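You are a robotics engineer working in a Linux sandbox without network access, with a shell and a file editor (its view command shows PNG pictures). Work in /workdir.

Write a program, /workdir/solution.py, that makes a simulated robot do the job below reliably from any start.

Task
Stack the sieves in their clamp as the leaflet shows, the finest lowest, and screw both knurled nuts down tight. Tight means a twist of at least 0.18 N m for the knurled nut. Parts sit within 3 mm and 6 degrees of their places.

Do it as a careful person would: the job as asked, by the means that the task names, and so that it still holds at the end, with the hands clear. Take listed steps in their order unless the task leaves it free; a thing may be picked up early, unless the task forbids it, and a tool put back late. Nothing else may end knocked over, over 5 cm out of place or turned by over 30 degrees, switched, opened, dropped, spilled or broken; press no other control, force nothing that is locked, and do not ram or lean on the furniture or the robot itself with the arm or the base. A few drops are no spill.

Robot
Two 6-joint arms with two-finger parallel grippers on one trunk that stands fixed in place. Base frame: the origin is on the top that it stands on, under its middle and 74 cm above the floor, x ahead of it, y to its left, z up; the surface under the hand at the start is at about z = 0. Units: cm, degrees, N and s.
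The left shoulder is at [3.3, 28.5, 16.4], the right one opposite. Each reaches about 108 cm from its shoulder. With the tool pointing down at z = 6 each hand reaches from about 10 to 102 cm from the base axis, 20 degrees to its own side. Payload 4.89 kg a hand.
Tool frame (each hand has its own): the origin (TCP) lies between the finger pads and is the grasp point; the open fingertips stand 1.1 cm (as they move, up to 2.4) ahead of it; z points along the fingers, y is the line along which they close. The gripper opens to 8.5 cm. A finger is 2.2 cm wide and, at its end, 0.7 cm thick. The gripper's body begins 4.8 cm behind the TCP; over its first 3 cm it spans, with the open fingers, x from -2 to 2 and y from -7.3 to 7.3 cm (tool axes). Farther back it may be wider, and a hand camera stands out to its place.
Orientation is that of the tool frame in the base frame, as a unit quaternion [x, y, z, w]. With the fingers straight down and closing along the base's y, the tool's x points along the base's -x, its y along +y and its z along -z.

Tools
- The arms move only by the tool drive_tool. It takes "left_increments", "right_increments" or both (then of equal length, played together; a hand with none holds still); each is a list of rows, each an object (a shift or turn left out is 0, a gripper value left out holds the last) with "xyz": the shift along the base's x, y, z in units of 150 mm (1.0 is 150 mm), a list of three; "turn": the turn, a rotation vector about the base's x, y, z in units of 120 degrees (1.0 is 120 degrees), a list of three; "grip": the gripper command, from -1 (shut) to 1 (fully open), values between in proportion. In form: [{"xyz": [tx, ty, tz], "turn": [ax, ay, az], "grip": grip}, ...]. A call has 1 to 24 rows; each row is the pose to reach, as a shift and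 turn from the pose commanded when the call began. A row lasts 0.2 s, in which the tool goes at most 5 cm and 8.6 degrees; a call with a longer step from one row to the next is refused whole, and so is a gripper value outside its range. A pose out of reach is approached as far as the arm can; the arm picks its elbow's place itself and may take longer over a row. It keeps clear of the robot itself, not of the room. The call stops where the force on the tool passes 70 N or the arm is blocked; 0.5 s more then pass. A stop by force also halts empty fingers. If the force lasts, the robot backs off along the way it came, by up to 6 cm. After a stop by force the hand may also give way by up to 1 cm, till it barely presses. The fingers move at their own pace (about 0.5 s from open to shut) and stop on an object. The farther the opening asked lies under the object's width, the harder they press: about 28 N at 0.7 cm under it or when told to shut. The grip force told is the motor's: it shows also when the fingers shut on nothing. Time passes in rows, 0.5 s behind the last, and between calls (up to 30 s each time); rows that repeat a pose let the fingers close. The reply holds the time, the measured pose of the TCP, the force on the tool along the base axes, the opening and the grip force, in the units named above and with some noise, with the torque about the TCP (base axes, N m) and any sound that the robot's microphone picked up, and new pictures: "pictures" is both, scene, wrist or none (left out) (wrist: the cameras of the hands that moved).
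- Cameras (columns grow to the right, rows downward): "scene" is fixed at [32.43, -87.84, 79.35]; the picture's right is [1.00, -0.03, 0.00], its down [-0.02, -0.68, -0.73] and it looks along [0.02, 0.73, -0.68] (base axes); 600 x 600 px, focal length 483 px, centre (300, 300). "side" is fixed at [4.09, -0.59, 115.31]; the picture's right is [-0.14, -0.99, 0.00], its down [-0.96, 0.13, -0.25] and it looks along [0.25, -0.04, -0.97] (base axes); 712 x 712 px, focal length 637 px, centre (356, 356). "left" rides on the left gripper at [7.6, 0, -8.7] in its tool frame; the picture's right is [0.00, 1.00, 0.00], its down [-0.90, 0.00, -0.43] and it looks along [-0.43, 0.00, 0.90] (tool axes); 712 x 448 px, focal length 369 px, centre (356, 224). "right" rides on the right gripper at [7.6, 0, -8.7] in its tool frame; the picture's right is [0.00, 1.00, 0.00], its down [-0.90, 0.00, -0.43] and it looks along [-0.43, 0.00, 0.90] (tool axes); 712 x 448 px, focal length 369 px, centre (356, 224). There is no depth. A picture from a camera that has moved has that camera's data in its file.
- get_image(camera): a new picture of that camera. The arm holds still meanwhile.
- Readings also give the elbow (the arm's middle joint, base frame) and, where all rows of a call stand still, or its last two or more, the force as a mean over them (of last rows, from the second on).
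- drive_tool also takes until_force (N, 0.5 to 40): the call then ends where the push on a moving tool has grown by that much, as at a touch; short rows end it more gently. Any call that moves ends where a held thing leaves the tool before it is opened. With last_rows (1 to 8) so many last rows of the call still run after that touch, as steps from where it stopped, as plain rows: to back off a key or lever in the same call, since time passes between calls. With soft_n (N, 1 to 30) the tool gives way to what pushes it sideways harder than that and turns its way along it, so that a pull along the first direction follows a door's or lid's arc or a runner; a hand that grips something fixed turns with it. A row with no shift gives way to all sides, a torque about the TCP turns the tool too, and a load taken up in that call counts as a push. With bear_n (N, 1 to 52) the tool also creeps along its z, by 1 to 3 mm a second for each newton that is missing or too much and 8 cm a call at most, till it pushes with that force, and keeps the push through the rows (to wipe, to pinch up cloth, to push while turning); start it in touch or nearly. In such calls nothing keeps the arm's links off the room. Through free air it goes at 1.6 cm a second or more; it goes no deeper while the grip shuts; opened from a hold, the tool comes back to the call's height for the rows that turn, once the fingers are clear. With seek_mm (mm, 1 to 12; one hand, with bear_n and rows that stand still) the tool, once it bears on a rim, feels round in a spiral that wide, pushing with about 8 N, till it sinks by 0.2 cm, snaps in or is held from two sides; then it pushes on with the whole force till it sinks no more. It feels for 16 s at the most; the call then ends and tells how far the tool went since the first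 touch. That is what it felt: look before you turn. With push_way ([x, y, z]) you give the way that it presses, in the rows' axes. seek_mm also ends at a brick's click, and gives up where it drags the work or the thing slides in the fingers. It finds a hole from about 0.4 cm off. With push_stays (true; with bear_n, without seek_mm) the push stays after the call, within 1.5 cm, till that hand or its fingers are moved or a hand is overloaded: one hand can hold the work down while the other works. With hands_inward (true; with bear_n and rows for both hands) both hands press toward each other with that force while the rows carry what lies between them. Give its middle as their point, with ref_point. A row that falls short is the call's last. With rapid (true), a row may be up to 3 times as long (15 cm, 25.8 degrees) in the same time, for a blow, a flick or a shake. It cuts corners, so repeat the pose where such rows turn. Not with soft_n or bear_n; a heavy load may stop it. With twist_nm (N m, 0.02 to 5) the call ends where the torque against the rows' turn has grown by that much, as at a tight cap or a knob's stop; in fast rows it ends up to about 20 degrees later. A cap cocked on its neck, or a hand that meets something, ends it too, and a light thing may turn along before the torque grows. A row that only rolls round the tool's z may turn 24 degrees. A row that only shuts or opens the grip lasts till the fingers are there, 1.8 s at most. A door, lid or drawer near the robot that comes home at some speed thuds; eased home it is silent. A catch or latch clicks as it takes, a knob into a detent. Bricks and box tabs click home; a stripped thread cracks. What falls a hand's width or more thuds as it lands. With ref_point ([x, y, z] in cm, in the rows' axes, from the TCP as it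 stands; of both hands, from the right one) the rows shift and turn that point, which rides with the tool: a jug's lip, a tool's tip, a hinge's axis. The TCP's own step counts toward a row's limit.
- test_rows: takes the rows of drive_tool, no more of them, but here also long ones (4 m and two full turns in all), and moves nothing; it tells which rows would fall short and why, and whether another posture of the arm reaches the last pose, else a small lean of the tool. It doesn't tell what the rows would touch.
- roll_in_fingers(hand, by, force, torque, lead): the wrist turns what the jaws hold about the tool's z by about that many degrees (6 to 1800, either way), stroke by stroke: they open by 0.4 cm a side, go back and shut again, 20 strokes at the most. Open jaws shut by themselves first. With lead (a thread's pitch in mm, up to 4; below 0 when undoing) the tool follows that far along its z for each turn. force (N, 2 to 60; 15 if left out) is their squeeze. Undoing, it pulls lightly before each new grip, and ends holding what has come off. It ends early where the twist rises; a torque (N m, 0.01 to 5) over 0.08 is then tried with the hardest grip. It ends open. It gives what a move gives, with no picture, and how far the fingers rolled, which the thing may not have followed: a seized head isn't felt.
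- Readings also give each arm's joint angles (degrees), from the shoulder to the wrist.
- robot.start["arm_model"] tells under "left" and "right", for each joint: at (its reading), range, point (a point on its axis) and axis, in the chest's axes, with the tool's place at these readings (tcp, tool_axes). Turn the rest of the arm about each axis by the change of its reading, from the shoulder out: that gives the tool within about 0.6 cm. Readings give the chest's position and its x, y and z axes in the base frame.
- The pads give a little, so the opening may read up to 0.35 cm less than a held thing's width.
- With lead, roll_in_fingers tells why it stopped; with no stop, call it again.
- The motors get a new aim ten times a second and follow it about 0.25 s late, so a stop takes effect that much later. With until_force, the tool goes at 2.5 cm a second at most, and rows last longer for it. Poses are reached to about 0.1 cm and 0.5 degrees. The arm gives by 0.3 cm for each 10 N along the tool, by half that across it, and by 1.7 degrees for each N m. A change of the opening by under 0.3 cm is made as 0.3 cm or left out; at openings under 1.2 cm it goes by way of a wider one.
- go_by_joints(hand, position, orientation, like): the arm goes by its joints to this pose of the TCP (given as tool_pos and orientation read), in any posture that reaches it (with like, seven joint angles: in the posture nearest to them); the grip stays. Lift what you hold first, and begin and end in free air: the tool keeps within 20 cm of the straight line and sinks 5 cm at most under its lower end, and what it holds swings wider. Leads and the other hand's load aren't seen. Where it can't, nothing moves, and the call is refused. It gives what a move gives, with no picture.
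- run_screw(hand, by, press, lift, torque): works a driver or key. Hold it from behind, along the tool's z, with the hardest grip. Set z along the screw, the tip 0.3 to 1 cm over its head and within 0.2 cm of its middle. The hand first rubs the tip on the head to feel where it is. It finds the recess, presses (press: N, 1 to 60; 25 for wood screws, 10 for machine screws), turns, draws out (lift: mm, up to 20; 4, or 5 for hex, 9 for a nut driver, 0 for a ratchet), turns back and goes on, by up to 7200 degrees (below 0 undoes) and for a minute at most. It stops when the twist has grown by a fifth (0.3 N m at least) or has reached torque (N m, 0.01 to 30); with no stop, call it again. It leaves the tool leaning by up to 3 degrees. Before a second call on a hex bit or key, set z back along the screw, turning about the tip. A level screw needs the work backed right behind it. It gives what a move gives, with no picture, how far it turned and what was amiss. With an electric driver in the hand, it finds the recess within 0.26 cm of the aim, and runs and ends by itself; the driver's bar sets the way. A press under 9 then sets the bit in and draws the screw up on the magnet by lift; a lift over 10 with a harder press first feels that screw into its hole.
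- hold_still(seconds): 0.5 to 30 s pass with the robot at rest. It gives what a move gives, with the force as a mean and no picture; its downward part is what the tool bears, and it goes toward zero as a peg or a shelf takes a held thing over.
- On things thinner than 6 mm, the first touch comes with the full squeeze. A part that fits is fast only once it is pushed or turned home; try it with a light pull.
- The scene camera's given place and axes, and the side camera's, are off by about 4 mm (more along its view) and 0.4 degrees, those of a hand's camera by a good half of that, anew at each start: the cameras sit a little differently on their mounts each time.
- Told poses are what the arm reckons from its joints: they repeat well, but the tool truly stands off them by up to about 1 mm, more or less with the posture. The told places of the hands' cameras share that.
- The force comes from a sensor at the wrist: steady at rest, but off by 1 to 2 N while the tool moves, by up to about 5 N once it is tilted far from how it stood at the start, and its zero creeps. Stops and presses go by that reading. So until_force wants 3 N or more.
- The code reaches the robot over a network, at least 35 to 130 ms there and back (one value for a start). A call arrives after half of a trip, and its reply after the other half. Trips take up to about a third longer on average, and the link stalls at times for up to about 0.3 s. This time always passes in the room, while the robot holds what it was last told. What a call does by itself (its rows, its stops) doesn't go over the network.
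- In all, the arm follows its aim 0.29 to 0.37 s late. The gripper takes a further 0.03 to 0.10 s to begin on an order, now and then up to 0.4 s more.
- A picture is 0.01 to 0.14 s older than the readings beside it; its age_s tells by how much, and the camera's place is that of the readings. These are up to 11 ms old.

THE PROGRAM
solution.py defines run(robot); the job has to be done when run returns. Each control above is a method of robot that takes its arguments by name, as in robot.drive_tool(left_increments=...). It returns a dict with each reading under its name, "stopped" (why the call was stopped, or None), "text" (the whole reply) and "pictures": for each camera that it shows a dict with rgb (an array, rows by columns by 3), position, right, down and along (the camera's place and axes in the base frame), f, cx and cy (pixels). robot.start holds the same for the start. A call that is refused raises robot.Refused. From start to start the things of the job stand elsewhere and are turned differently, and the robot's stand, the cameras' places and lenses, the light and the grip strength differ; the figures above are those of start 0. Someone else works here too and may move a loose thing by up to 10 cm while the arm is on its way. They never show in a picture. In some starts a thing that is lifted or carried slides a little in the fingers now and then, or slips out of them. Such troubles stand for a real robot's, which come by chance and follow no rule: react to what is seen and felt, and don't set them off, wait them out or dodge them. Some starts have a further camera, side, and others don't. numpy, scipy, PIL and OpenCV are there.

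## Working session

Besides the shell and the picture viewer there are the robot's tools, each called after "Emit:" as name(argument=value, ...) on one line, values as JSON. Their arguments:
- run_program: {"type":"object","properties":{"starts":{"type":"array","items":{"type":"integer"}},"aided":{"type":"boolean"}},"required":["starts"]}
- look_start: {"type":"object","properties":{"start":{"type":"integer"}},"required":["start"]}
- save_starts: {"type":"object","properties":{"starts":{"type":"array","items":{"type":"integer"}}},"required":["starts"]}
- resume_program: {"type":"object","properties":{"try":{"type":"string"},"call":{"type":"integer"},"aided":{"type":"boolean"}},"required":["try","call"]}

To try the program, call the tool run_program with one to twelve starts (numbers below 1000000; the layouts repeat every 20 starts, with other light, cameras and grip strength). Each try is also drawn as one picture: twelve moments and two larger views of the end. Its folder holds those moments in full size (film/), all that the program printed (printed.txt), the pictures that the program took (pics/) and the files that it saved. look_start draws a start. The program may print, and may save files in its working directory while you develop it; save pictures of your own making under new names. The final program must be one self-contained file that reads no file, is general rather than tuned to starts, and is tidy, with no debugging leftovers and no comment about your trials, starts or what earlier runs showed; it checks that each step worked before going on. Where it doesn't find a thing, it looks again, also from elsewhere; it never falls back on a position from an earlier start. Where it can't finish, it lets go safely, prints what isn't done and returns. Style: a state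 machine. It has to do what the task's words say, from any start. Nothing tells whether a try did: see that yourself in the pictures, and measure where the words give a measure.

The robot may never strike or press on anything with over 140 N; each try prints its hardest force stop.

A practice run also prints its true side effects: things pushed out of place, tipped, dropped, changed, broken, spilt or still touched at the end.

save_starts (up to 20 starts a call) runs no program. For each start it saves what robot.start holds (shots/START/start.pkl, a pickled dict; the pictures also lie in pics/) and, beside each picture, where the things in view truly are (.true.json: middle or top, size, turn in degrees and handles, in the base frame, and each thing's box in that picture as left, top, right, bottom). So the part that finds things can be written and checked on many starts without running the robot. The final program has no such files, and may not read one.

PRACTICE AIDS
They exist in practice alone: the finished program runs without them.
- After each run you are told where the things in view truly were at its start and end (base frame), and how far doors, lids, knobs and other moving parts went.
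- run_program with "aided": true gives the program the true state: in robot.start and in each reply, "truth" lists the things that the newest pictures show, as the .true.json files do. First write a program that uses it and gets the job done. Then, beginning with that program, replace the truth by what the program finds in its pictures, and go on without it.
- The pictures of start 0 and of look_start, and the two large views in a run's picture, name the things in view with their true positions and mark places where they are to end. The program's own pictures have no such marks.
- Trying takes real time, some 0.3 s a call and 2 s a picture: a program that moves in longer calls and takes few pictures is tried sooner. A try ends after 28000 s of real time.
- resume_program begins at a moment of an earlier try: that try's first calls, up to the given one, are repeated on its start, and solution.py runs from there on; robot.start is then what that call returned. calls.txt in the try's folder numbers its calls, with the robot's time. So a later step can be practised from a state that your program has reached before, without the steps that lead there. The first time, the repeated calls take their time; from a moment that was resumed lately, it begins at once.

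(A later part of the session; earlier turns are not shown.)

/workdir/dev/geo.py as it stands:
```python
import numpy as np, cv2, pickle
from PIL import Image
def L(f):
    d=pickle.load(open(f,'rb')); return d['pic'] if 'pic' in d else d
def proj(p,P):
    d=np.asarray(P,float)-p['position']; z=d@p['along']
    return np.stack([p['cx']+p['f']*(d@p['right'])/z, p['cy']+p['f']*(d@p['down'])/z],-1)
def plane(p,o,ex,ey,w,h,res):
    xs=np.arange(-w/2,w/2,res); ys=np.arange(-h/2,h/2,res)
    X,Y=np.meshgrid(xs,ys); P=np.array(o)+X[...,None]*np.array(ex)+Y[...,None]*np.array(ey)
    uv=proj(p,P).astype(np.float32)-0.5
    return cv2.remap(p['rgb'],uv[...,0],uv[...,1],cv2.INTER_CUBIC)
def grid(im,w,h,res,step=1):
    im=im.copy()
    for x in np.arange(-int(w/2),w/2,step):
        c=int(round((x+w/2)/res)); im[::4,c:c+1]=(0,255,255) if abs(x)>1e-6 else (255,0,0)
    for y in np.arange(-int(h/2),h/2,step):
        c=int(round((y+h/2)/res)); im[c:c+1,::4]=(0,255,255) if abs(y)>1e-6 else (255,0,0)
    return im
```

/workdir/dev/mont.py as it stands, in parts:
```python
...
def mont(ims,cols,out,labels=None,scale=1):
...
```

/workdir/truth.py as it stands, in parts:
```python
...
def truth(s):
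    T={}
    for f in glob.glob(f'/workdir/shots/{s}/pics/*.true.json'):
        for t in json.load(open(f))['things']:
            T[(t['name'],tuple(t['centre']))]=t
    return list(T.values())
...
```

```bash
cd /workdir/dev; python3 -c "
from geo import *; from mont import mont
def crop(f,u,v,w,g=1):
    im=L('../runs/'+f+'.pkl')['rgb'][max(0,v-w//2):v+w//2,max(0,u-w//2):u+w//2]
    im=((im/255.)**g*255).astype(np.uint8)
    return cv2.resize(im,(380,380),interpolation=cv2.INTER_CUBIC)
ims=[crop('006_start12/nut_0',358,345,90),crop('006_start12/nut_3',358,270,140),crop('006_start12/washer_3',358,270,110,0.6),crop('006_start12/washer_5',358,232,80,0.7),
crop('005_start0/blue_0',40,335,130),crop('004_start0/b5',355,240,150),crop('006_start12/bar_2',358,70,90),crop('006_start12/posts_1',480,120,110)]
mont(ims,4,'../pics/m.png')
"
```

```text
(no output)
```

View /workdir/pics/m.png

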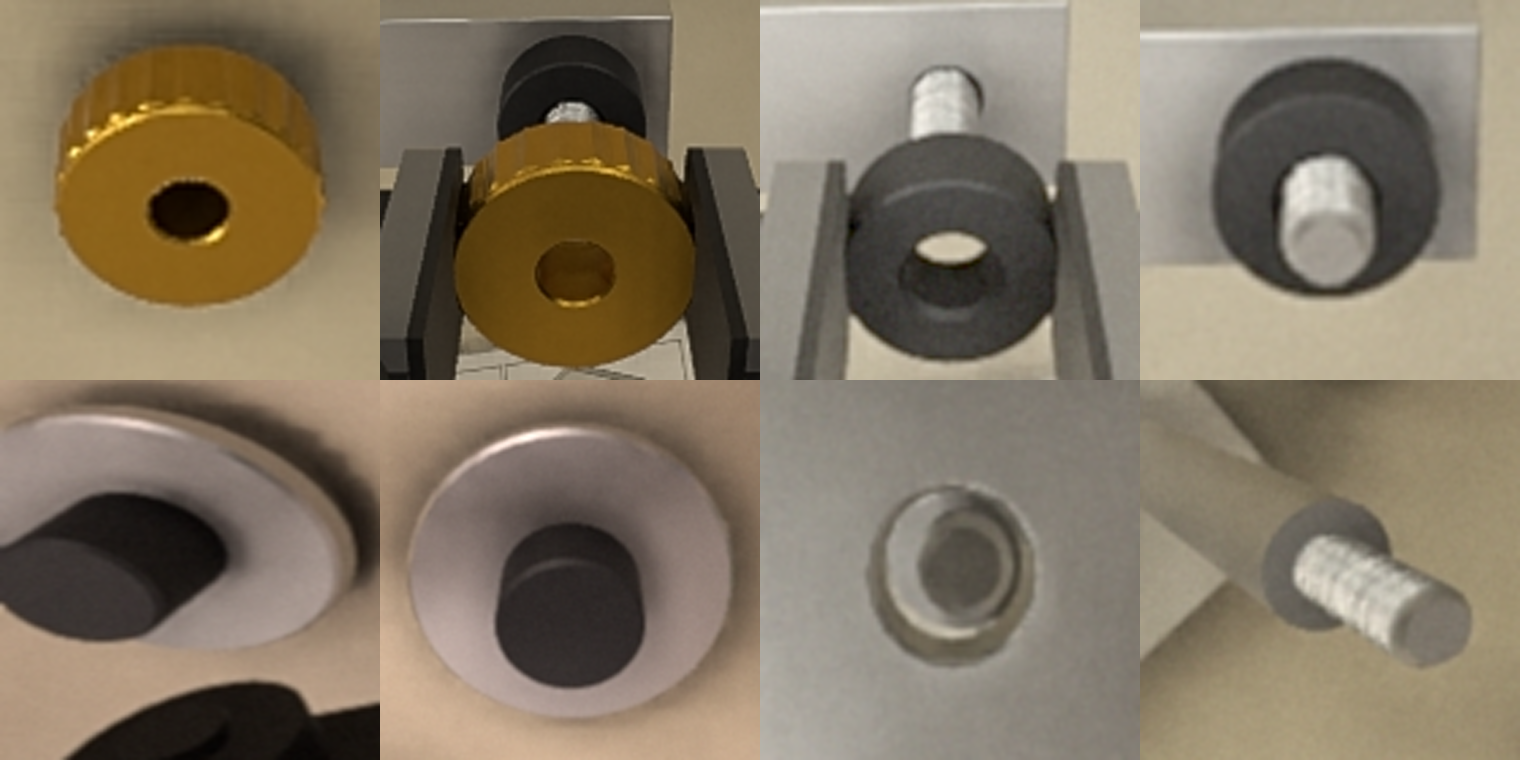

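```bash
cd /workdir; ls; ls src dev runs; nproc; free -g; cat src/a_head.py
```

```text
dev
pics
runs
shots
solution.py
src
start0
truth.py
dev:
base.py
e1.py
e2.py
e3.py
geo.py
mont.py
t_kin.py

runs:
003_start14
004_start0
005_start0
006_start12

src:
a_head.py
b_kin.py
2
               total        used        free      shared  buff/cache   available
Mem:               3           0           3           0           0           3
Swap:              0           0           0
"""Stack the sieves in their clamp, fit bar and washers, and screw both nuts down tight.

Units are cm, degrees and N in the robot's base frame. A hand pose is
[x, y, z, heading, tilt]: the fingers always close along a level line, the heading
is the way the hand camera faces, and a positive tilt leans the fingertips that way.
"""
import itertools
from dataclasses import dataclass, field

import cv2
import numpy as np
from scipy.spatial.transform import Rotation

# ---------------------------------------------------------------- the kit

SIEVES = ("purple", "blue", "teal", "green", "yellow", "orange", "red")  # finest first
STACK = ("pan",) + SIEVES + ("lid",)
STEPS = STACK + ("bar", "washer", "washer", "nut", "nut")


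@dataclass(frozen=True)
class Shape:
    radius: float  # what it takes up on the table
    height: float
    width: float  # between the pads
    pinch: float  # height of the fingertips over its underside
    opening: float  # of the fingers as they come and go


CUP = Shape(2.8, 2.6, 5.6, 1.0, 7.0)
SHAPES = {
    **{name: CUP for name in ("pan",) + SIEVES},
    "lid": Shape(2.8, 2.4, 2.4, 1.3, 4.2),
    "bar": Shape(1.3, 1.4, 2.6, 0.3, 4.4),
    "washer": Shape(1.1, 1.0, 2.2, 0.25, 3.8),
    "nut": Shape(1.45, 1.6, 2.9, 0.35, 4.5),
}
BORE, SPIGOT, LID_TOP, KNOB = 2.5, 0.6, 1.0, 1.2
BAR_HALF, HOLE = 8.5, 0.45
BASE_HALF, BASE_TOP, RING, RING_TOP = (9.5, 5.0), 1.9, 3.1, 2.5
SPAN, POST, SHOULDER, STUD, STUD_TOP = 7.0, 0.75, 20.4, 0.4, 23.8
PITCH = 2.0  # of the stack
THREAD = 1.25  # mm a turn
TWIST = 0.28  # N m; the task asks for 0.18 at least

UP = np.array([0.0, 0.0, 1.0])


class Setback(Exception):
    """A step did not work out; it may be tried again."""


class Stuck(Exception):
    """The job cannot go on."""


def wrap(angle, period=360.0):
    return (angle + period / 2) % period - period / 2


def unit(angle):
    """Level unit vector(s) at a bearing."""
    a = np.radians(angle)
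    return np.stack([np.cos(a), np.sin(a), np.zeros_like(a)], -1)


def bearing(v):
    return np.degrees(np.arctan2(v[..., 1], v[..., 0]))


def norm(v):
    return np.linalg.norm(v, axis=-1)


def dot(a, b):
    return (a * b).sum(-1)


def at_height(point, z):
    return np.array([point[0], point[1], z], float)
```

```bash
cd /workdir; cat src/b_kin.py; cat dev/base.py; cat dev/geo.py; cat dev/mont.py; cat truth.py
```

```text
# ---------------------------------------------------------------- the robot's shape

MIRROR = {"right": 1.0, "left": -1.0}
ROOT = np.array([6.0, -42.0, 16.4])  # of the right arm; the left one mirrors it
UPPER_ARM, FOREARM, WRIST_SIDE, WRIST_AHEAD, HAND_LENGTH = 42.5, 39.2, 13.4, 10.0, 24.2
JOINT_LOW = np.array([-165.0, -90.0, 15.0, -60.0, 25.0, -168.0])
JOINT_HIGH = np.array([165.0, 105.0, 156.0, 265.0, 155.0, 168.0])
OPEN = 8.5


def pose(point, heading, tilt=0.0):
    return np.array([*point, heading, tilt], float)


def raised(p, dz):
    return p + np.array([0, 0, dz, 0, 0])


def tool_axes(p):
    """Rotation matrix (or matrices) of hand poses."""
    ahead, side = unit(p[..., 3]), unit(p[..., 3] + 90)
    t = np.radians(p[..., 4])[..., None]
    return np.stack([-ahead * np.cos(t) - UP * np.sin(t), side, ahead * np.sin(t) - UP * np.cos(t)], -1)


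def tip_lead(opening):
    """How far the fingertips stand ahead of the TCP."""
    sine = 0.643 - (OPEN - opening) / 11.4
    return 1.1 + 5.7 * (np.sqrt(1 - sine**2) - 0.766)


def hand_balls(opening):
    """The hand as balls (x, y, z, radius) in the tool frame."""
    dy, dz = (opening - OPEN) / 2, tip_lead(opening) - 1.1
    finger = [(0.7, 4.65, 0.7, 0.42, 1), (0.65, 4.7, -0.3, 0.52, 1), (0.55, 4.9, -1.5, 0.75, 1),
              (0.5, 5.3, -2.9, 1.1, 1), (0.5, 6.7, -4.0, 0.9, 1), (0.4, 6.6, -6.2, 0.95, 0.6),
              (0.5, 6.2, -8.5, 1.0, 0.3), (1.1, 3.6, -5.0, 1.0, 0.7)]
    balls = [(sx * x, sy * (y + dy * share), z + dz * share, r)
             for x, y, z, r, share in finger for sx in (1, -1) for sy in (1, -1)]
    balls += [(0, 1.8, -7.0, 2.2), (0, -1.8, -7.0, 2.2), (8.1, 0, -9.8, 3.1), (5.0, 0, -11.5, 1.9)]
    balls += [(0, 0, z, 4.2) for z in (-10.5, -14, -17.5, -21, -24.2, -27)]
    return np.array(balls)


def arm_chain(side, poses):
    """Inverse kinematics, elbow up: joint angles, the balls of the inner arm and of the outer arm."""
    flip = np.array([1.0, MIRROR[side], 1.0])
    axes = tool_axes(poses)
    x_axis, z_axis = axes[..., 0] * flip, axes[..., 2] * flip
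    wrist = poses[:, :3] * flip - HAND_LENGTH * z_axis - ROOT
    with np.errstate(invalid="ignore"):
        pan = bearing(wrist) - np.degrees(np.arcsin(WRIST_SIDE / norm(wrist[:, :2])))
        out, inward = unit(pan), unit(pan + 90)
        dip = np.arctan2(-dot(z_axis, out), -z_axis[:, 2])
        ahead = out * np.cos(dip)[:, None] - UP * np.sin(dip)[:, None]
        knuckle = wrist - WRIST_AHEAD * ahead
        r, h = dot(knuckle, out), knuckle[:, 2]
        bend = np.arccos((r**2 + h**2 - UPPER_ARM**2 - FOREARM**2) / (2 * UPPER_ARM * FOREARM))
    lean = np.arctan2(r, h) - np.arctan2(FOREARM * np.sin(bend), UPPER_ARM + FOREARM * np.cos(bend))
    roll = np.arctan2(dot(np.cross(-ahead, x_axis), z_axis), dot(-ahead, x_axis))
    joints = np.column_stack([pan, np.degrees(np.column_stack(
        [lean, bend, lean + bend - dip, np.arccos(dot(z_axis, inward)), roll]))])
    elbow = UPPER_ARM * (out * np.sin(lean)[:, None] + UP * np.cos(lean)[:, None])
    fore_end = knuckle - 12.7 * inward
    inner = [(inward * d, 6.3) for d in (0, 5, 10, 15.8)]
    inner += [(13.8 * inward + elbow * s, 5.5) for s in np.linspace(0.15, 1, 7)]
    outer = [(elbow + inward * d, 6.0) for d in (1, 8, 14)]
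    outer += [(elbow + (fore_end - elbow) * s, 4.3) for s in np.linspace(0.12, 1, 8)]
    outer += [(knuckle - inward * d, 4.2) for d in (14.5, 9, 4.5, 0)] + [(wrist - 5 * ahead, 4.1)]

    def balls(parts):
        return np.stack([np.column_stack([(c + ROOT) * flip, np.full(len(c), r)]) for c, r in parts], 1)

    return joints, balls(inner), balls(outer)


def carried(balls, poses):
    """Balls of the tool frame at each of the poses."""
    centres = poses[:, None, :3] + np.einsum("nij,kj->nki", tool_axes(poses), balls[:, :3])
    return np.concatenate([centres, np.broadcast_to(balls[:, 3:], centres.shape[:2] + (1,))], -1)


def ball_gap(a, b):
    return (norm(a[:, :, None, :3] - b[:, None, :, :3]) - a[:, :, None, 3] - b[:, None, :, 3]).min((1, 2))


def prism(centre, top, radius=0.0, half=(0.0, 0.0), angle=0.0, bottom=-1.0):
    """An upright obstacle whose ground plan is a rounded rectangle."""
    return [centre[0], centre[1], np.cos(np.radians(angle)), np.sin(np.radians(angle)), *half, radius, bottom, top]


def prism_gap(balls, prisms):
    x, y, c, s, hx, hy, radius, bottom, top = np.array(prisms, float).T
    dx, dy, z = balls[..., 0, None] - x, balls[..., 1, None] - y, balls[..., 2, None]
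    level = np.hypot(np.maximum(abs(dx * c + dy * s) - hx, 0), np.maximum(abs(dy * c - dx * s) - hy, 0)) - radius
    upright = np.maximum(bottom - z, z - top)
    gap = np.hypot(np.maximum(level, 0), np.maximum(upright, 0)) + np.minimum(np.maximum(level, upright), 0)
    return (gap - balls[..., 3, None]).min((-1, -2))


def arm_foot(side):
    centre = ROOT * [1, MIRROR[side], 1]
    return [prism(centre, 24, 6.2), prism(centre, 2.5, 7.7)]


CAMERA_STAND = [prism((0, 0), 8, 5.2), prism((-2, 0), 12, half=(10, 3), bottom=7),
                prism((-3, 0), 40, 1.8, (3, 0)), prism((-12, 0), 120, 2.0, (7, 0), bottom=40)]


def clearance(side, poses, tool, prisms, other_arm):
    """The least gap between arm and surroundings at each pose; far below zero where it is out of reach."""
    joints, inner, outer = arm_chain(side, poses)
    hand = carried(tool, poses)
    moving = np.concatenate([hand, outer], 1)
    low = np.concatenate([hand, outer[:, -5:]], 1)
    gap = np.minimum.reduce([
        prism_gap(np.concatenate([moving, inner], 1), prisms),
        prism_gap(low, arm_foot(side)) - 0.5,
        ball_gap(low, inner) - 1.5,
        ball_gap(hand[:, tool[:, 2] > -13], outer[:, :-2]) - 1.0,
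        ball_gap(moving[:, moving[0, :, 3] > 2], other_arm[None]) - 4.0,
        (hand[..., 2] - hand[..., 3]).min(1) + 1.5,
    ])
    reachable = ((joints > JOINT_LOW) & (joints < JOINT_HIGH)).all(1)
    return np.where(reachable, gap, -99.0)


def sampled(way, stride=4.5, turn=8.0):
    """The poses along straight legs through the waypoints, the first left out."""
    poses = []
    for a, b in zip(way, way[1:]):
        n = int(np.ceil(max(norm(b[:3] - a[:3]) / stride, norm(b[3:] - a[3:]) / turn, 1e-6)))
        poses += [a + (b - a) * (i + 1) / n for i in range(n)]
    return np.array(poses)


import numpy as np, pickle, time
from scipy.spatial.transform import Rotation as Rot
def Rz(a): return Rot.from_euler('z',a,degrees=True).as_matrix()
def Ry(a): return Rot.from_euler('y',a,degrees=True).as_matrix()
def Rx(a): return Rot.from_euler('x',a,degrees=True).as_matrix()
DOWN=np.diag([-1.,1,-1])
def ori(yaw=0,tilt=0): return Rz(yaw)@Ry(-tilt)@DOWN   # tilt>0: fingers lean toward heading
class Bot:
    def __init__(s,robot,limit=600):
        s.r=robot; s.last=robot.start; s.n=0; s.t0=time.time(); s.limit=limit; s.hard=0
    def pose(s,h):
        return np.array(s.last[h+'_tool_pos']),Rot.from_quat(s.last[h+'_orientation']).as_matrix()
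    def call(s,name,**k):
        s.n+=1
        if time.time()-s.t0>s.limit or s.n>400 or s.hard>1: raise SystemError('guard')
        t=time.time(); r=getattr(s.r,name)(**k)
        if 'left_tool_pos' in r: s.last=r
        if r.get('stopped'): print('STOPPED',name,r['stopped'][:110]); s.hard+='limit' in r['stopped']
        return r
    def move(s,h,p=None,R=None,grip=None,step=4.5,hold=0,**k):
        p0,R0=s.pose(h); p=p0 if p is None else np.array(p,float); R=R0 if R is None else R
        rv=Rot.from_matrix(R@R0.T).as_rotvec(degrees=True); d=p-p0
        n=int(max(1,np.ceil(np.linalg.norm(d)/step),np.ceil(np.linalg.norm(rv)/8)))
        if n+hold>24:
            r=s.move(h,p0+d/2,Rot.from_rotvec(rv/2,degrees=True).as_matrix()@R0,grip,step,**k)
            if r.get('stopped'): return r
            return s.move(h,p,R,grip,step,hold,**k)
        rows=[]
        for i in list(range(1,n+1))+[n]*hold:
            row={'xyz':list(map(float,d*i/n/15)),'turn':list(map(float,rv*i/n/120))}
            if grip is not None: row['grip']=float(np.clip(grip/4.25-1,-1,1))
            rows.append(row)
        return s.call('drive_tool',**{h+'_increments':rows},**k)
    def snap(s,cam,name):
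        r=s.r.get_image(camera=cam); pic=r['pictures'][cam]
        pickle.dump({'pic':pic,'last':{k:v for k,v in s.last.items() if k!='pictures'},'truth':r.get('truth')},open(name+'.pkl','wb'))
        return r
    def show(s,h,tag=''):
        l=s.last; print(tag,'t',l['time_s'],'real %d'%(time.time()-s.t0),l[h+'_tool_pos'],l[h+'_orientation'],'F',l[h+'_wrist_force'],'M',l[h+'_moment'],'w',l[h+'_grip_width'],l[h+'_grip_force'],'q',l[h+'_joint angles'])
def find(truth,name,i=0):
    T=truth['things'] if isinstance(truth,dict) else truth
    return [t for t in T if t['name']==name][i]

def extra(r): return [l for l in r['text'].split('\n') if not l.startswith(('right_','chest','left_','time_s','left joints','right joints'))]
import numpy as np, cv2, pickle
from PIL import Image
def L(f):
    d=pickle.load(open(f,'rb')); return d['pic'] if 'pic' in d else d
def proj(p,P):
    d=np.asarray(P,float)-p['position']; z=d@p['along']
    return np.stack([p['cx']+p['f']*(d@p['right'])/z, p['cy']+p['f']*(d@p['down'])/z],-1)
def plane(p,o,ex,ey,w,h,res):
    xs=np.arange(-w/2,w/2,res); ys=np.arange(-h/2,h/2,res)
    X,Y=np.meshgrid(xs,ys); P=np.array(o)+X[...,None]*np.array(ex)+Y[...,None]*np.array(ey)
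    uv=proj(p,P).astype(np.float32)-0.5
    return cv2.remap(p['rgb'],uv[...,0],uv[...,1],cv2.INTER_CUBIC)
def grid(im,w,h,res,step=1):
    im=im.copy()
    for x in np.arange(-int(w/2),w/2,step):
        c=int(round((x+w/2)/res)); im[::4,c:c+1]=(0,255,255) if abs(x)>1e-6 else (255,0,0)
    for y in np.arange(-int(h/2),h/2,step):
        c=int(round((y+h/2)/res)); im[c:c+1,::4]=(0,255,255) if abs(y)>1e-6 else (255,0,0)
    return im
import sys,pickle,numpy as np,cv2
from PIL import Image
def load(f):
    if f.endswith('.pkl'):
        d=pickle.load(open(f,'rb')); return (d['pic'] if 'pic' in d else d)['rgb']
    return np.array(Image.open(f).convert('RGB'))
def mont(ims,cols,out,labels=None,scale=1):
    H=max(i.shape[0] for i in ims);W=max(i.shape[1] for i in ims)
    rows=-(-len(ims)//cols); M=np.zeros((rows*H,cols*W,3),np.uint8)
    for k,i in enumerate(ims):
        i=np.ascontiguousarray(i)
        if labels: cv2.putText(i,labels[k],(4,16),0,0.55,(255,0,0),2)
        M[k//cols*H:k//cols*H+i.shape[0],k%cols*W:k%cols*W+i.shape[1]]=i
    if scale!=1: M=cv2.resize(M,None,fx=scale,fy=scale,interpolation=cv2.INTER_AREA if scale<1 else cv2.INTER_CUBIC)
    Image.fromarray(M).save(out)
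if __name__=='__main__':
    cols=int(sys.argv[1]); sc=float(sys.argv[2]); fs=sys.argv[3:]
    mont([load(f).copy() for f in fs],cols,'/workdir/pics/m.png',[f.split('/')[-1][:-4] for f in fs],sc)
import json,glob,pickle
def truth(s):
    T={}
    for f in glob.glob(f'/workdir/shots/{s}/pics/*.true.json'):
        for t in json.load(open(f))['things']:
            T[(t['name'],tuple(t['centre']))]=t
    return list(T.values())
def start(s): return pickle.load(open(f'/workdir/shots/{s}/start.pkl','rb'))
```

View /workdir/start0/pics/000_scene.png

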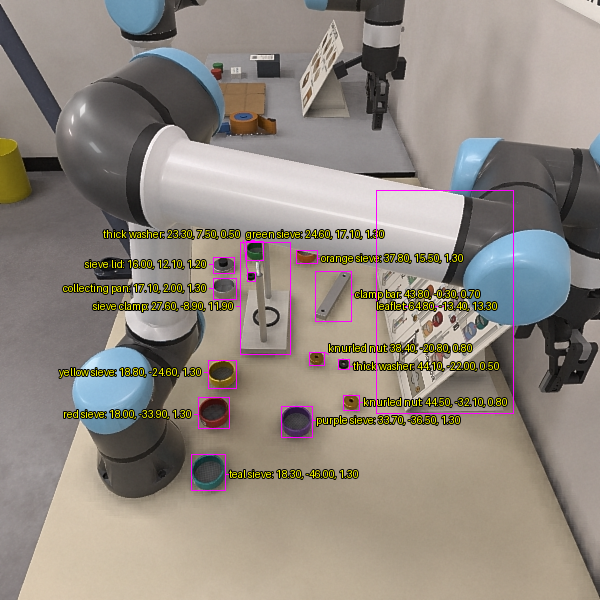

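```bash
cd /workdir; ls runs/004_start0 runs/005_start0 runs/006_start12; python3 -c "
from truth import *
for t in truth(0): print(t)
"; python3 dev/mont.py 2 1 runs/004_start0/a0.pkl runs/004_start0/b0.pkl runs/004_start0/b1.pkl runs/004_start0/b2.pkl runs/004_start0/b3.pkl runs/004_start0/b4.pkl
```

```text
runs/004_start0:
a0.pkl
b0.pkl
b1.pkl
b10.pkl
b2.pkl
b3.pkl
b4.pkl
b5.pkl
b6.pkl
b7.pkl
b8.pkl
b9.pkl
c0.pkl
c1.pkl
c2.pkl
calls.txt
film
film.png
pics
printed.txt
s0.pkl
s1.pkl
solution.py

runs/005_start0:
blue_0.pkl
blue_1.pkl
blue_2.pkl
blue_3.pkl
calls.txt
film
film.png
green_0.pkl
green_1.pkl
green_2.pkl
green_3.pkl
lid_0.pkl
lid_1.pkl
lid_2.pkl
orange_0.pkl
orange_1.pkl
orange_2.pkl
orange_3.pkl
pan_0.pkl
pan_1.pkl
pan_2.pkl
pan_3.pkl
pics
printed.txt
solution.py

runs/006_start12:
bar_0.pkl
bar_1.pkl
bar_2.pkl
bar_3.pkl
bar_4.pkl
bar_5.pkl
calls.txt
film
film.png
nut_0.pkl
nut_1.pkl
nut_2.pkl
nut_3.pkl
nut_4.pkl
nut_5.pkl
nut_r0.pkl
nut_r1.pkl
nut_r2.pkl
pics
posts_0.pkl
posts_1.pkl
posts_2.pkl
printed.txt
r0.pkl
solution.py
washer_0.pkl
washer_1.pkl
washer_2.pkl
washer_3.pkl
washer_4.pkl
washer_5.pkl
{'name': 'sieve clamp', 'centre': [27.6, -8.9, 11.9], 'size': [19.0, 10.0, 23.8], 'yaw': -93.0, 'tilt': 0, 'foot_top_z': [0.0, 23.8]}
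{'name': 'collecting pan', 'centre': [17.1, 2.0, 1.3], 'size': [5.6, 5.6, 2.6], 'yaw': -95.0, 'tilt': 0, 'foot_top_z': [0.0, 2.6]}
{'name': 'purple sieve', 'centre': [33.7, -36.5, 1.3], 'size': [5.6, 5.6, 2.6], 'yaw': -120.0, 'tilt': 0, 'foot_top_z': [0.0, 2.6]}
{'name': 'blue sieve', 'centre': [24.0, 28.6, 1.3], 'size': [5.6, 5.6, 2.6], 'yaw': -85.0, 'tilt': 0, 'foot_top_z': [0.0, 2.6]}
{'name': 'teal sieve', 'centre': [18.3, -46.0, 1.3], 'size': [5.6, 5.6, 2.6], 'yaw': -78.0, 'tilt': 0, 'foot_top_z': [0.0, 2.6]}
{'name': 'green sieve', 'centre': [24.6, 17.1, 1.3], 'size': [5.6, 5.6, 2.6], 'yaw': -99.0, 'tilt': 0, 'foot_top_z': [0.0, 2.6]}
{'name': 'yellow sieve', 'centre': [18.8, -24.6, 1.3], 'size': [5.6, 5.6, 2.6], 'yaw': -112.0, 'tilt': 0, 'foot_top_z': [0.0, 2.6]}
{'name': 'orange sieve', 'centre': [37.8, 15.5, 1.3], 'size': [5.6, 5.6, 2.6], 'yaw': -101.0, 'tilt': 0, 'foot_top_z': [0.0, 2.6]}
{'name': 'red sieve', 'centre': [18.0, -33.9, 1.3], 'size': [5.6, 5.6, 2.6], 'yaw': -55.0, 'tilt': 0, 'foot_top_z': [0.0, 2.6]}
{'name': 'sieve lid', 'centre': [16.0, 12.1, 1.2], 'size': [5.6, 5.6, 2.4], 'yaw': -116.0, 'tilt': 0, 'foot_top_z': [0.0, 2.4]}
{'name': 'clamp bar', 'centre': [43.8, -0.3, 0.7], 'size': [17.0, 2.6, 1.4], 'yaw': -116.0, 'tilt': 0, 'foot_top_z': [0.0, 1.4], 'box': [91, 0, 257, 85]}
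{'name': 'thick washer', 'centre': [23.3, 7.5, 0.5], 'size': [2.2, 2.1, 1.0], 'yaw': -118.0, 'tilt': 0, 'foot_top_z': [0.0, 1.0]}
{'name': 'thick washer', 'centre': [44.1, -22.0, 0.5], 'size': [2.2, 2.1, 1.0], 'yaw': -81.0, 'tilt': 0, 'foot_top_z': [0.0, 1.0]}
{'name': 'knurled nut', 'centre': [38.4, -20.8, 0.8], 'size': [2.9, 2.9, 1.6], 'yaw': 178.0, 'tilt': 0, 'foot_top_z': [0.0, 1.6]}
{'name': 'knurled nut', 'centre': [44.5, -32.1, 0.8], 'size': [2.9, 2.9, 1.6], 'yaw': 159.0, 'tilt': 0, 'foot_top_z': [0.0, 1.6]}
{'name': 'leaflet', 'centre': [64.8, -13.4, 13.3], 'size': [42.0, 19.3, 26.5], 'yaw': -91.0, 'tilt': 0, 'foot_top_z': [0.0, 26.5], 'box': [0, 139, 277, 418]}
```

View /workdir/pics/m.png

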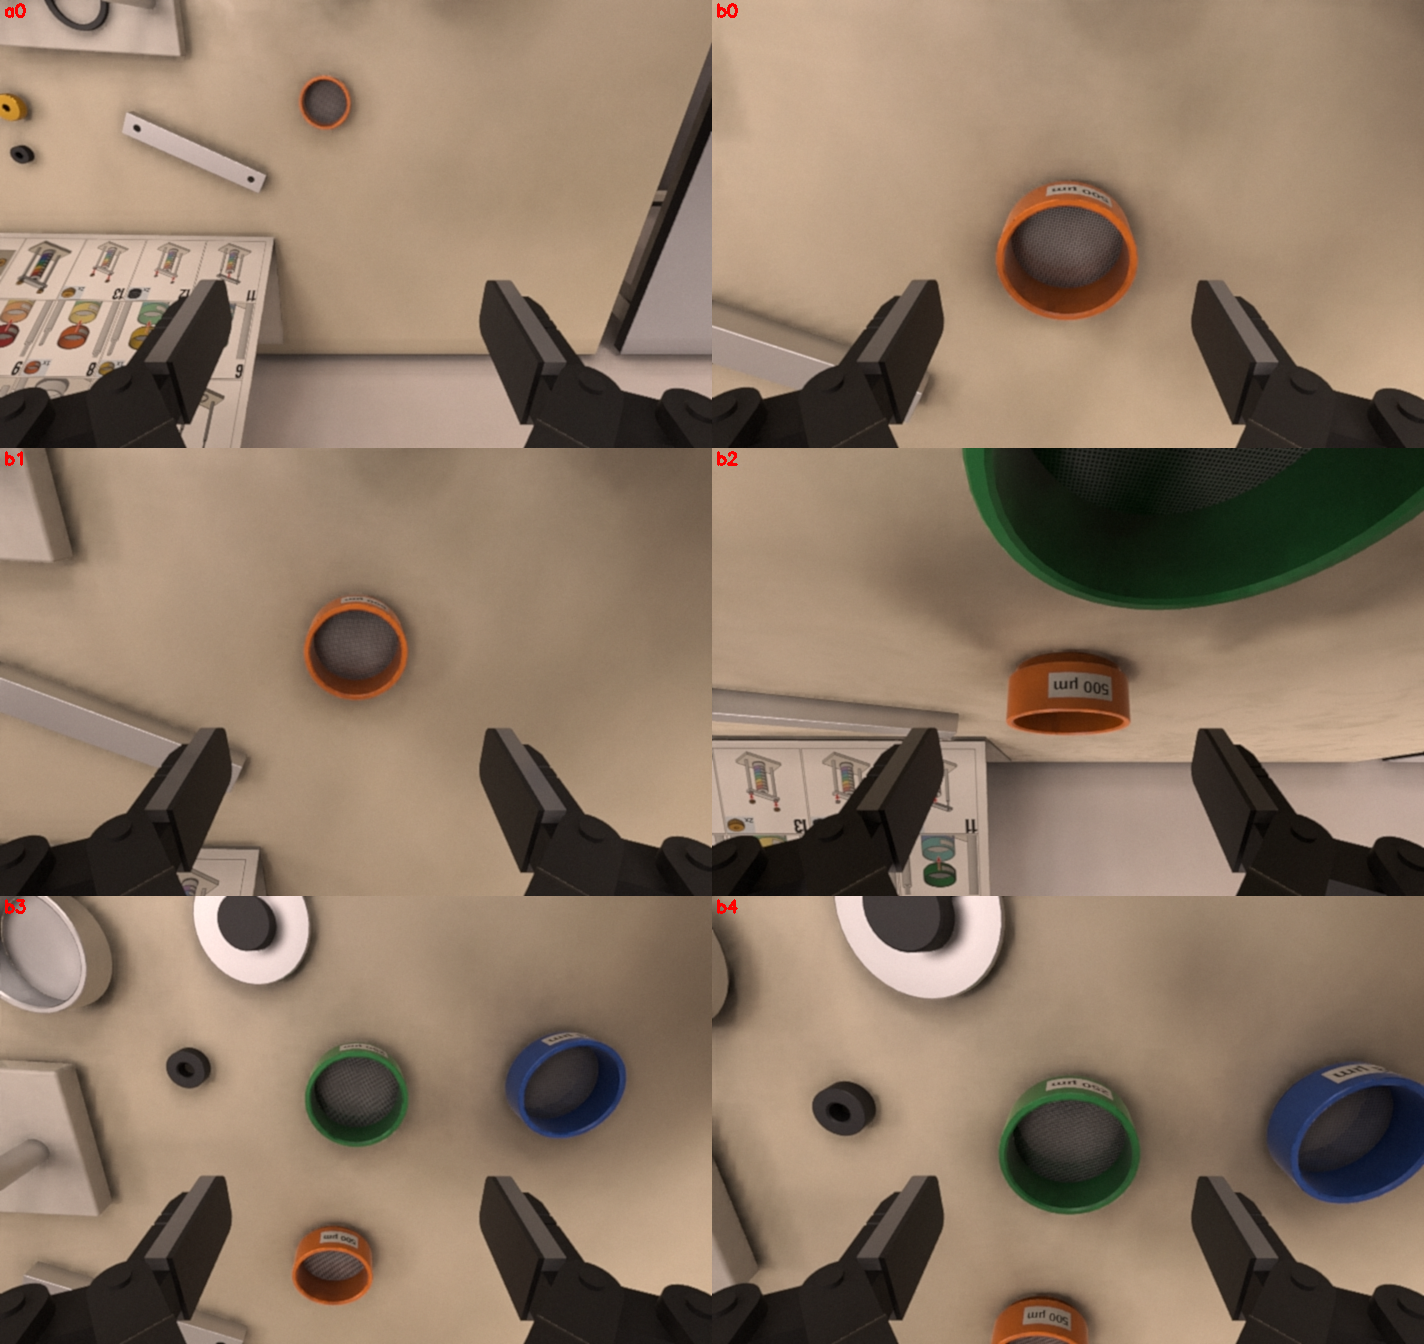

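```bash
cd /workdir; python3 dev/mont.py 3 0.85 runs/006_start12/{posts_0,posts_1,posts_2,bar_0,bar_1,bar_2,washer_0,washer_1,washer_2,nut_0,nut_1,nut_2,nut_3,nut_5,nut_r2}.pkl; cp pics/m.png pics/m2.png; python3 dev/mont.py 3 0.85 runs/005_start0/{pan_0,pan_1,pan_2,pan_3,green_0,green_1,green_2,green_3,blue_2,lid_0,lid_1,lid_2}.pkl; cat dev/e3.py | head -80
```

```text
def run(robot):
    b=Bot(robot,700); h='left'
    def test(h,poses):
        p0,R0=b.pose(h)
        rows=[{'xyz':list(map(float,(np.array(p)-p0)/15)),'turn':list(map(float,Rot.from_matrix(R@R0.T).as_rotvec(degrees=True)/120))} for p,R in poses]
        r=robot.test_rows(**{h+'_increments':rows}); print('TEST',{k:v for k,v in r.items() if k not in('truth','text')}, r['text'] if len(r)<5 else '')
    test('left',[([40,30,20],ori(0)),([40,30,3],ori(0))])
    test('left',[([24,28.6,20],ori(-45)),([24,28.6,3],ori(-45))])
    test('left',[([24,28.6,20],ori(90)),([24,28.6,3],ori(90))])
    test('left',[([30,28,20],ori(140,30)),([18.1,34.4,3],ori(148,30))])
    test('left',[([30,28,20],ori(0)),([12,10,20],ori(0)),([12,0,3],ori(0))])
    C=np.array([26.0,0.1]); cy=-89; u=np.array([np.cos(np.radians(cy)),np.sin(np.radians(cy))])
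    b.move('right',[40,-45,36],ori(0,-25)); b.snap('right','r0'); b.move('right',[35,-62,36],ori(-30))
    def grasp(h,name,xy,yaw,zg,w,wo):
        p,_=b.pose(h)
        b.move(h,[*xy,max(p[2],29)],ori(yaw),grip=wo)
        b.move(h,[*xy,6]); b.snap(h,name+'_0')
        b.move(h,[*xy,zg]); b.move(h,grip=w-1.0,hold=2); b.show(h,name+' grip')
        b.move(h,[*xy,8]);  b.snap(h,name+'_1'); b.move(h,[*xy,29])
    def put(h,name,xy,yaw,z0,z1,wo,op=True):
        b.move(h,[*xy,29],ori(yaw)); b.snap(h,name+'_2')
        b.move(h,[*xy,z0],ori(yaw)); b.show(h,name+' over'); b.snap(h,name+'_3')
        r=b.move(h,[*xy,z1],step=0.3,until_force=4); b.show(h,name+' touch'); print(extra(r)); r=b.snap(h,name+'_4')
        print([(t['name'],t['centre'],t['tilt'],t['foot_top_z']) for t in r['truth'] if name[:3] in t['name'] or 'sieve clamp' in t['name']])
        if op: leave(h,name,xy,wo)
    def leave(h,name,xy,wo):
        b.move(h,grip=wo,hold=1); b.move(h,[*xy,29]); r=b.snap(h,name+'_5')
        print([(t['name'],t['centre'],t['tilt'],t['foot_top_z']) for t in r['truth'] if name[:3] in t['name'] or 'sieve clamp' in t['name']])
    b.move(h,[*C,30],ori(-89)); b.snap(h,'posts_0')
    b.move(h,[*C,27],ori(-45)); b.snap(h,'posts_1')
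    b.move(h,[*C,27],ori(0)); b.snap(h,'posts_2')
    grasp(h,'bar',[42.1,19.2],-85,2.7,2.6,5)
    put(h,'bar',C,cy,27.2,22.4,4.5)
    grasp(h,'washer',[28.4,13.2],0,2.6,2.2,4)
    put(h,'washer',C-7*u,0,27.0,23.8,4)
    b.move(h,[35,62,36],ori(0)); h='right'
    grasp(h,'nut',[37.6,-17.3],0,2.7,2.9,5)
    put(h,'nut',C-7*u,0,27.2,25.0,4.5,False)
    for i in range(4):
        r=b.call('roll_in_fingers',hand=h,by=1800,lead=1.25,torque=0.25); b.show(h,'roll'); print(extra(r)); r2=b.snap(h,f'nut_r{i}')
        print([(t['name'],t['centre'],t['tilt'],t['yaw'],t['foot_top_z']) for t in r2['truth'] if 'nut' in t['name'] or 'sieve clamp' in t['name']])
        if r.get('stopped') or 'twist' in r['text']: break
    leave(h,'nut',C-7*u,5)
```

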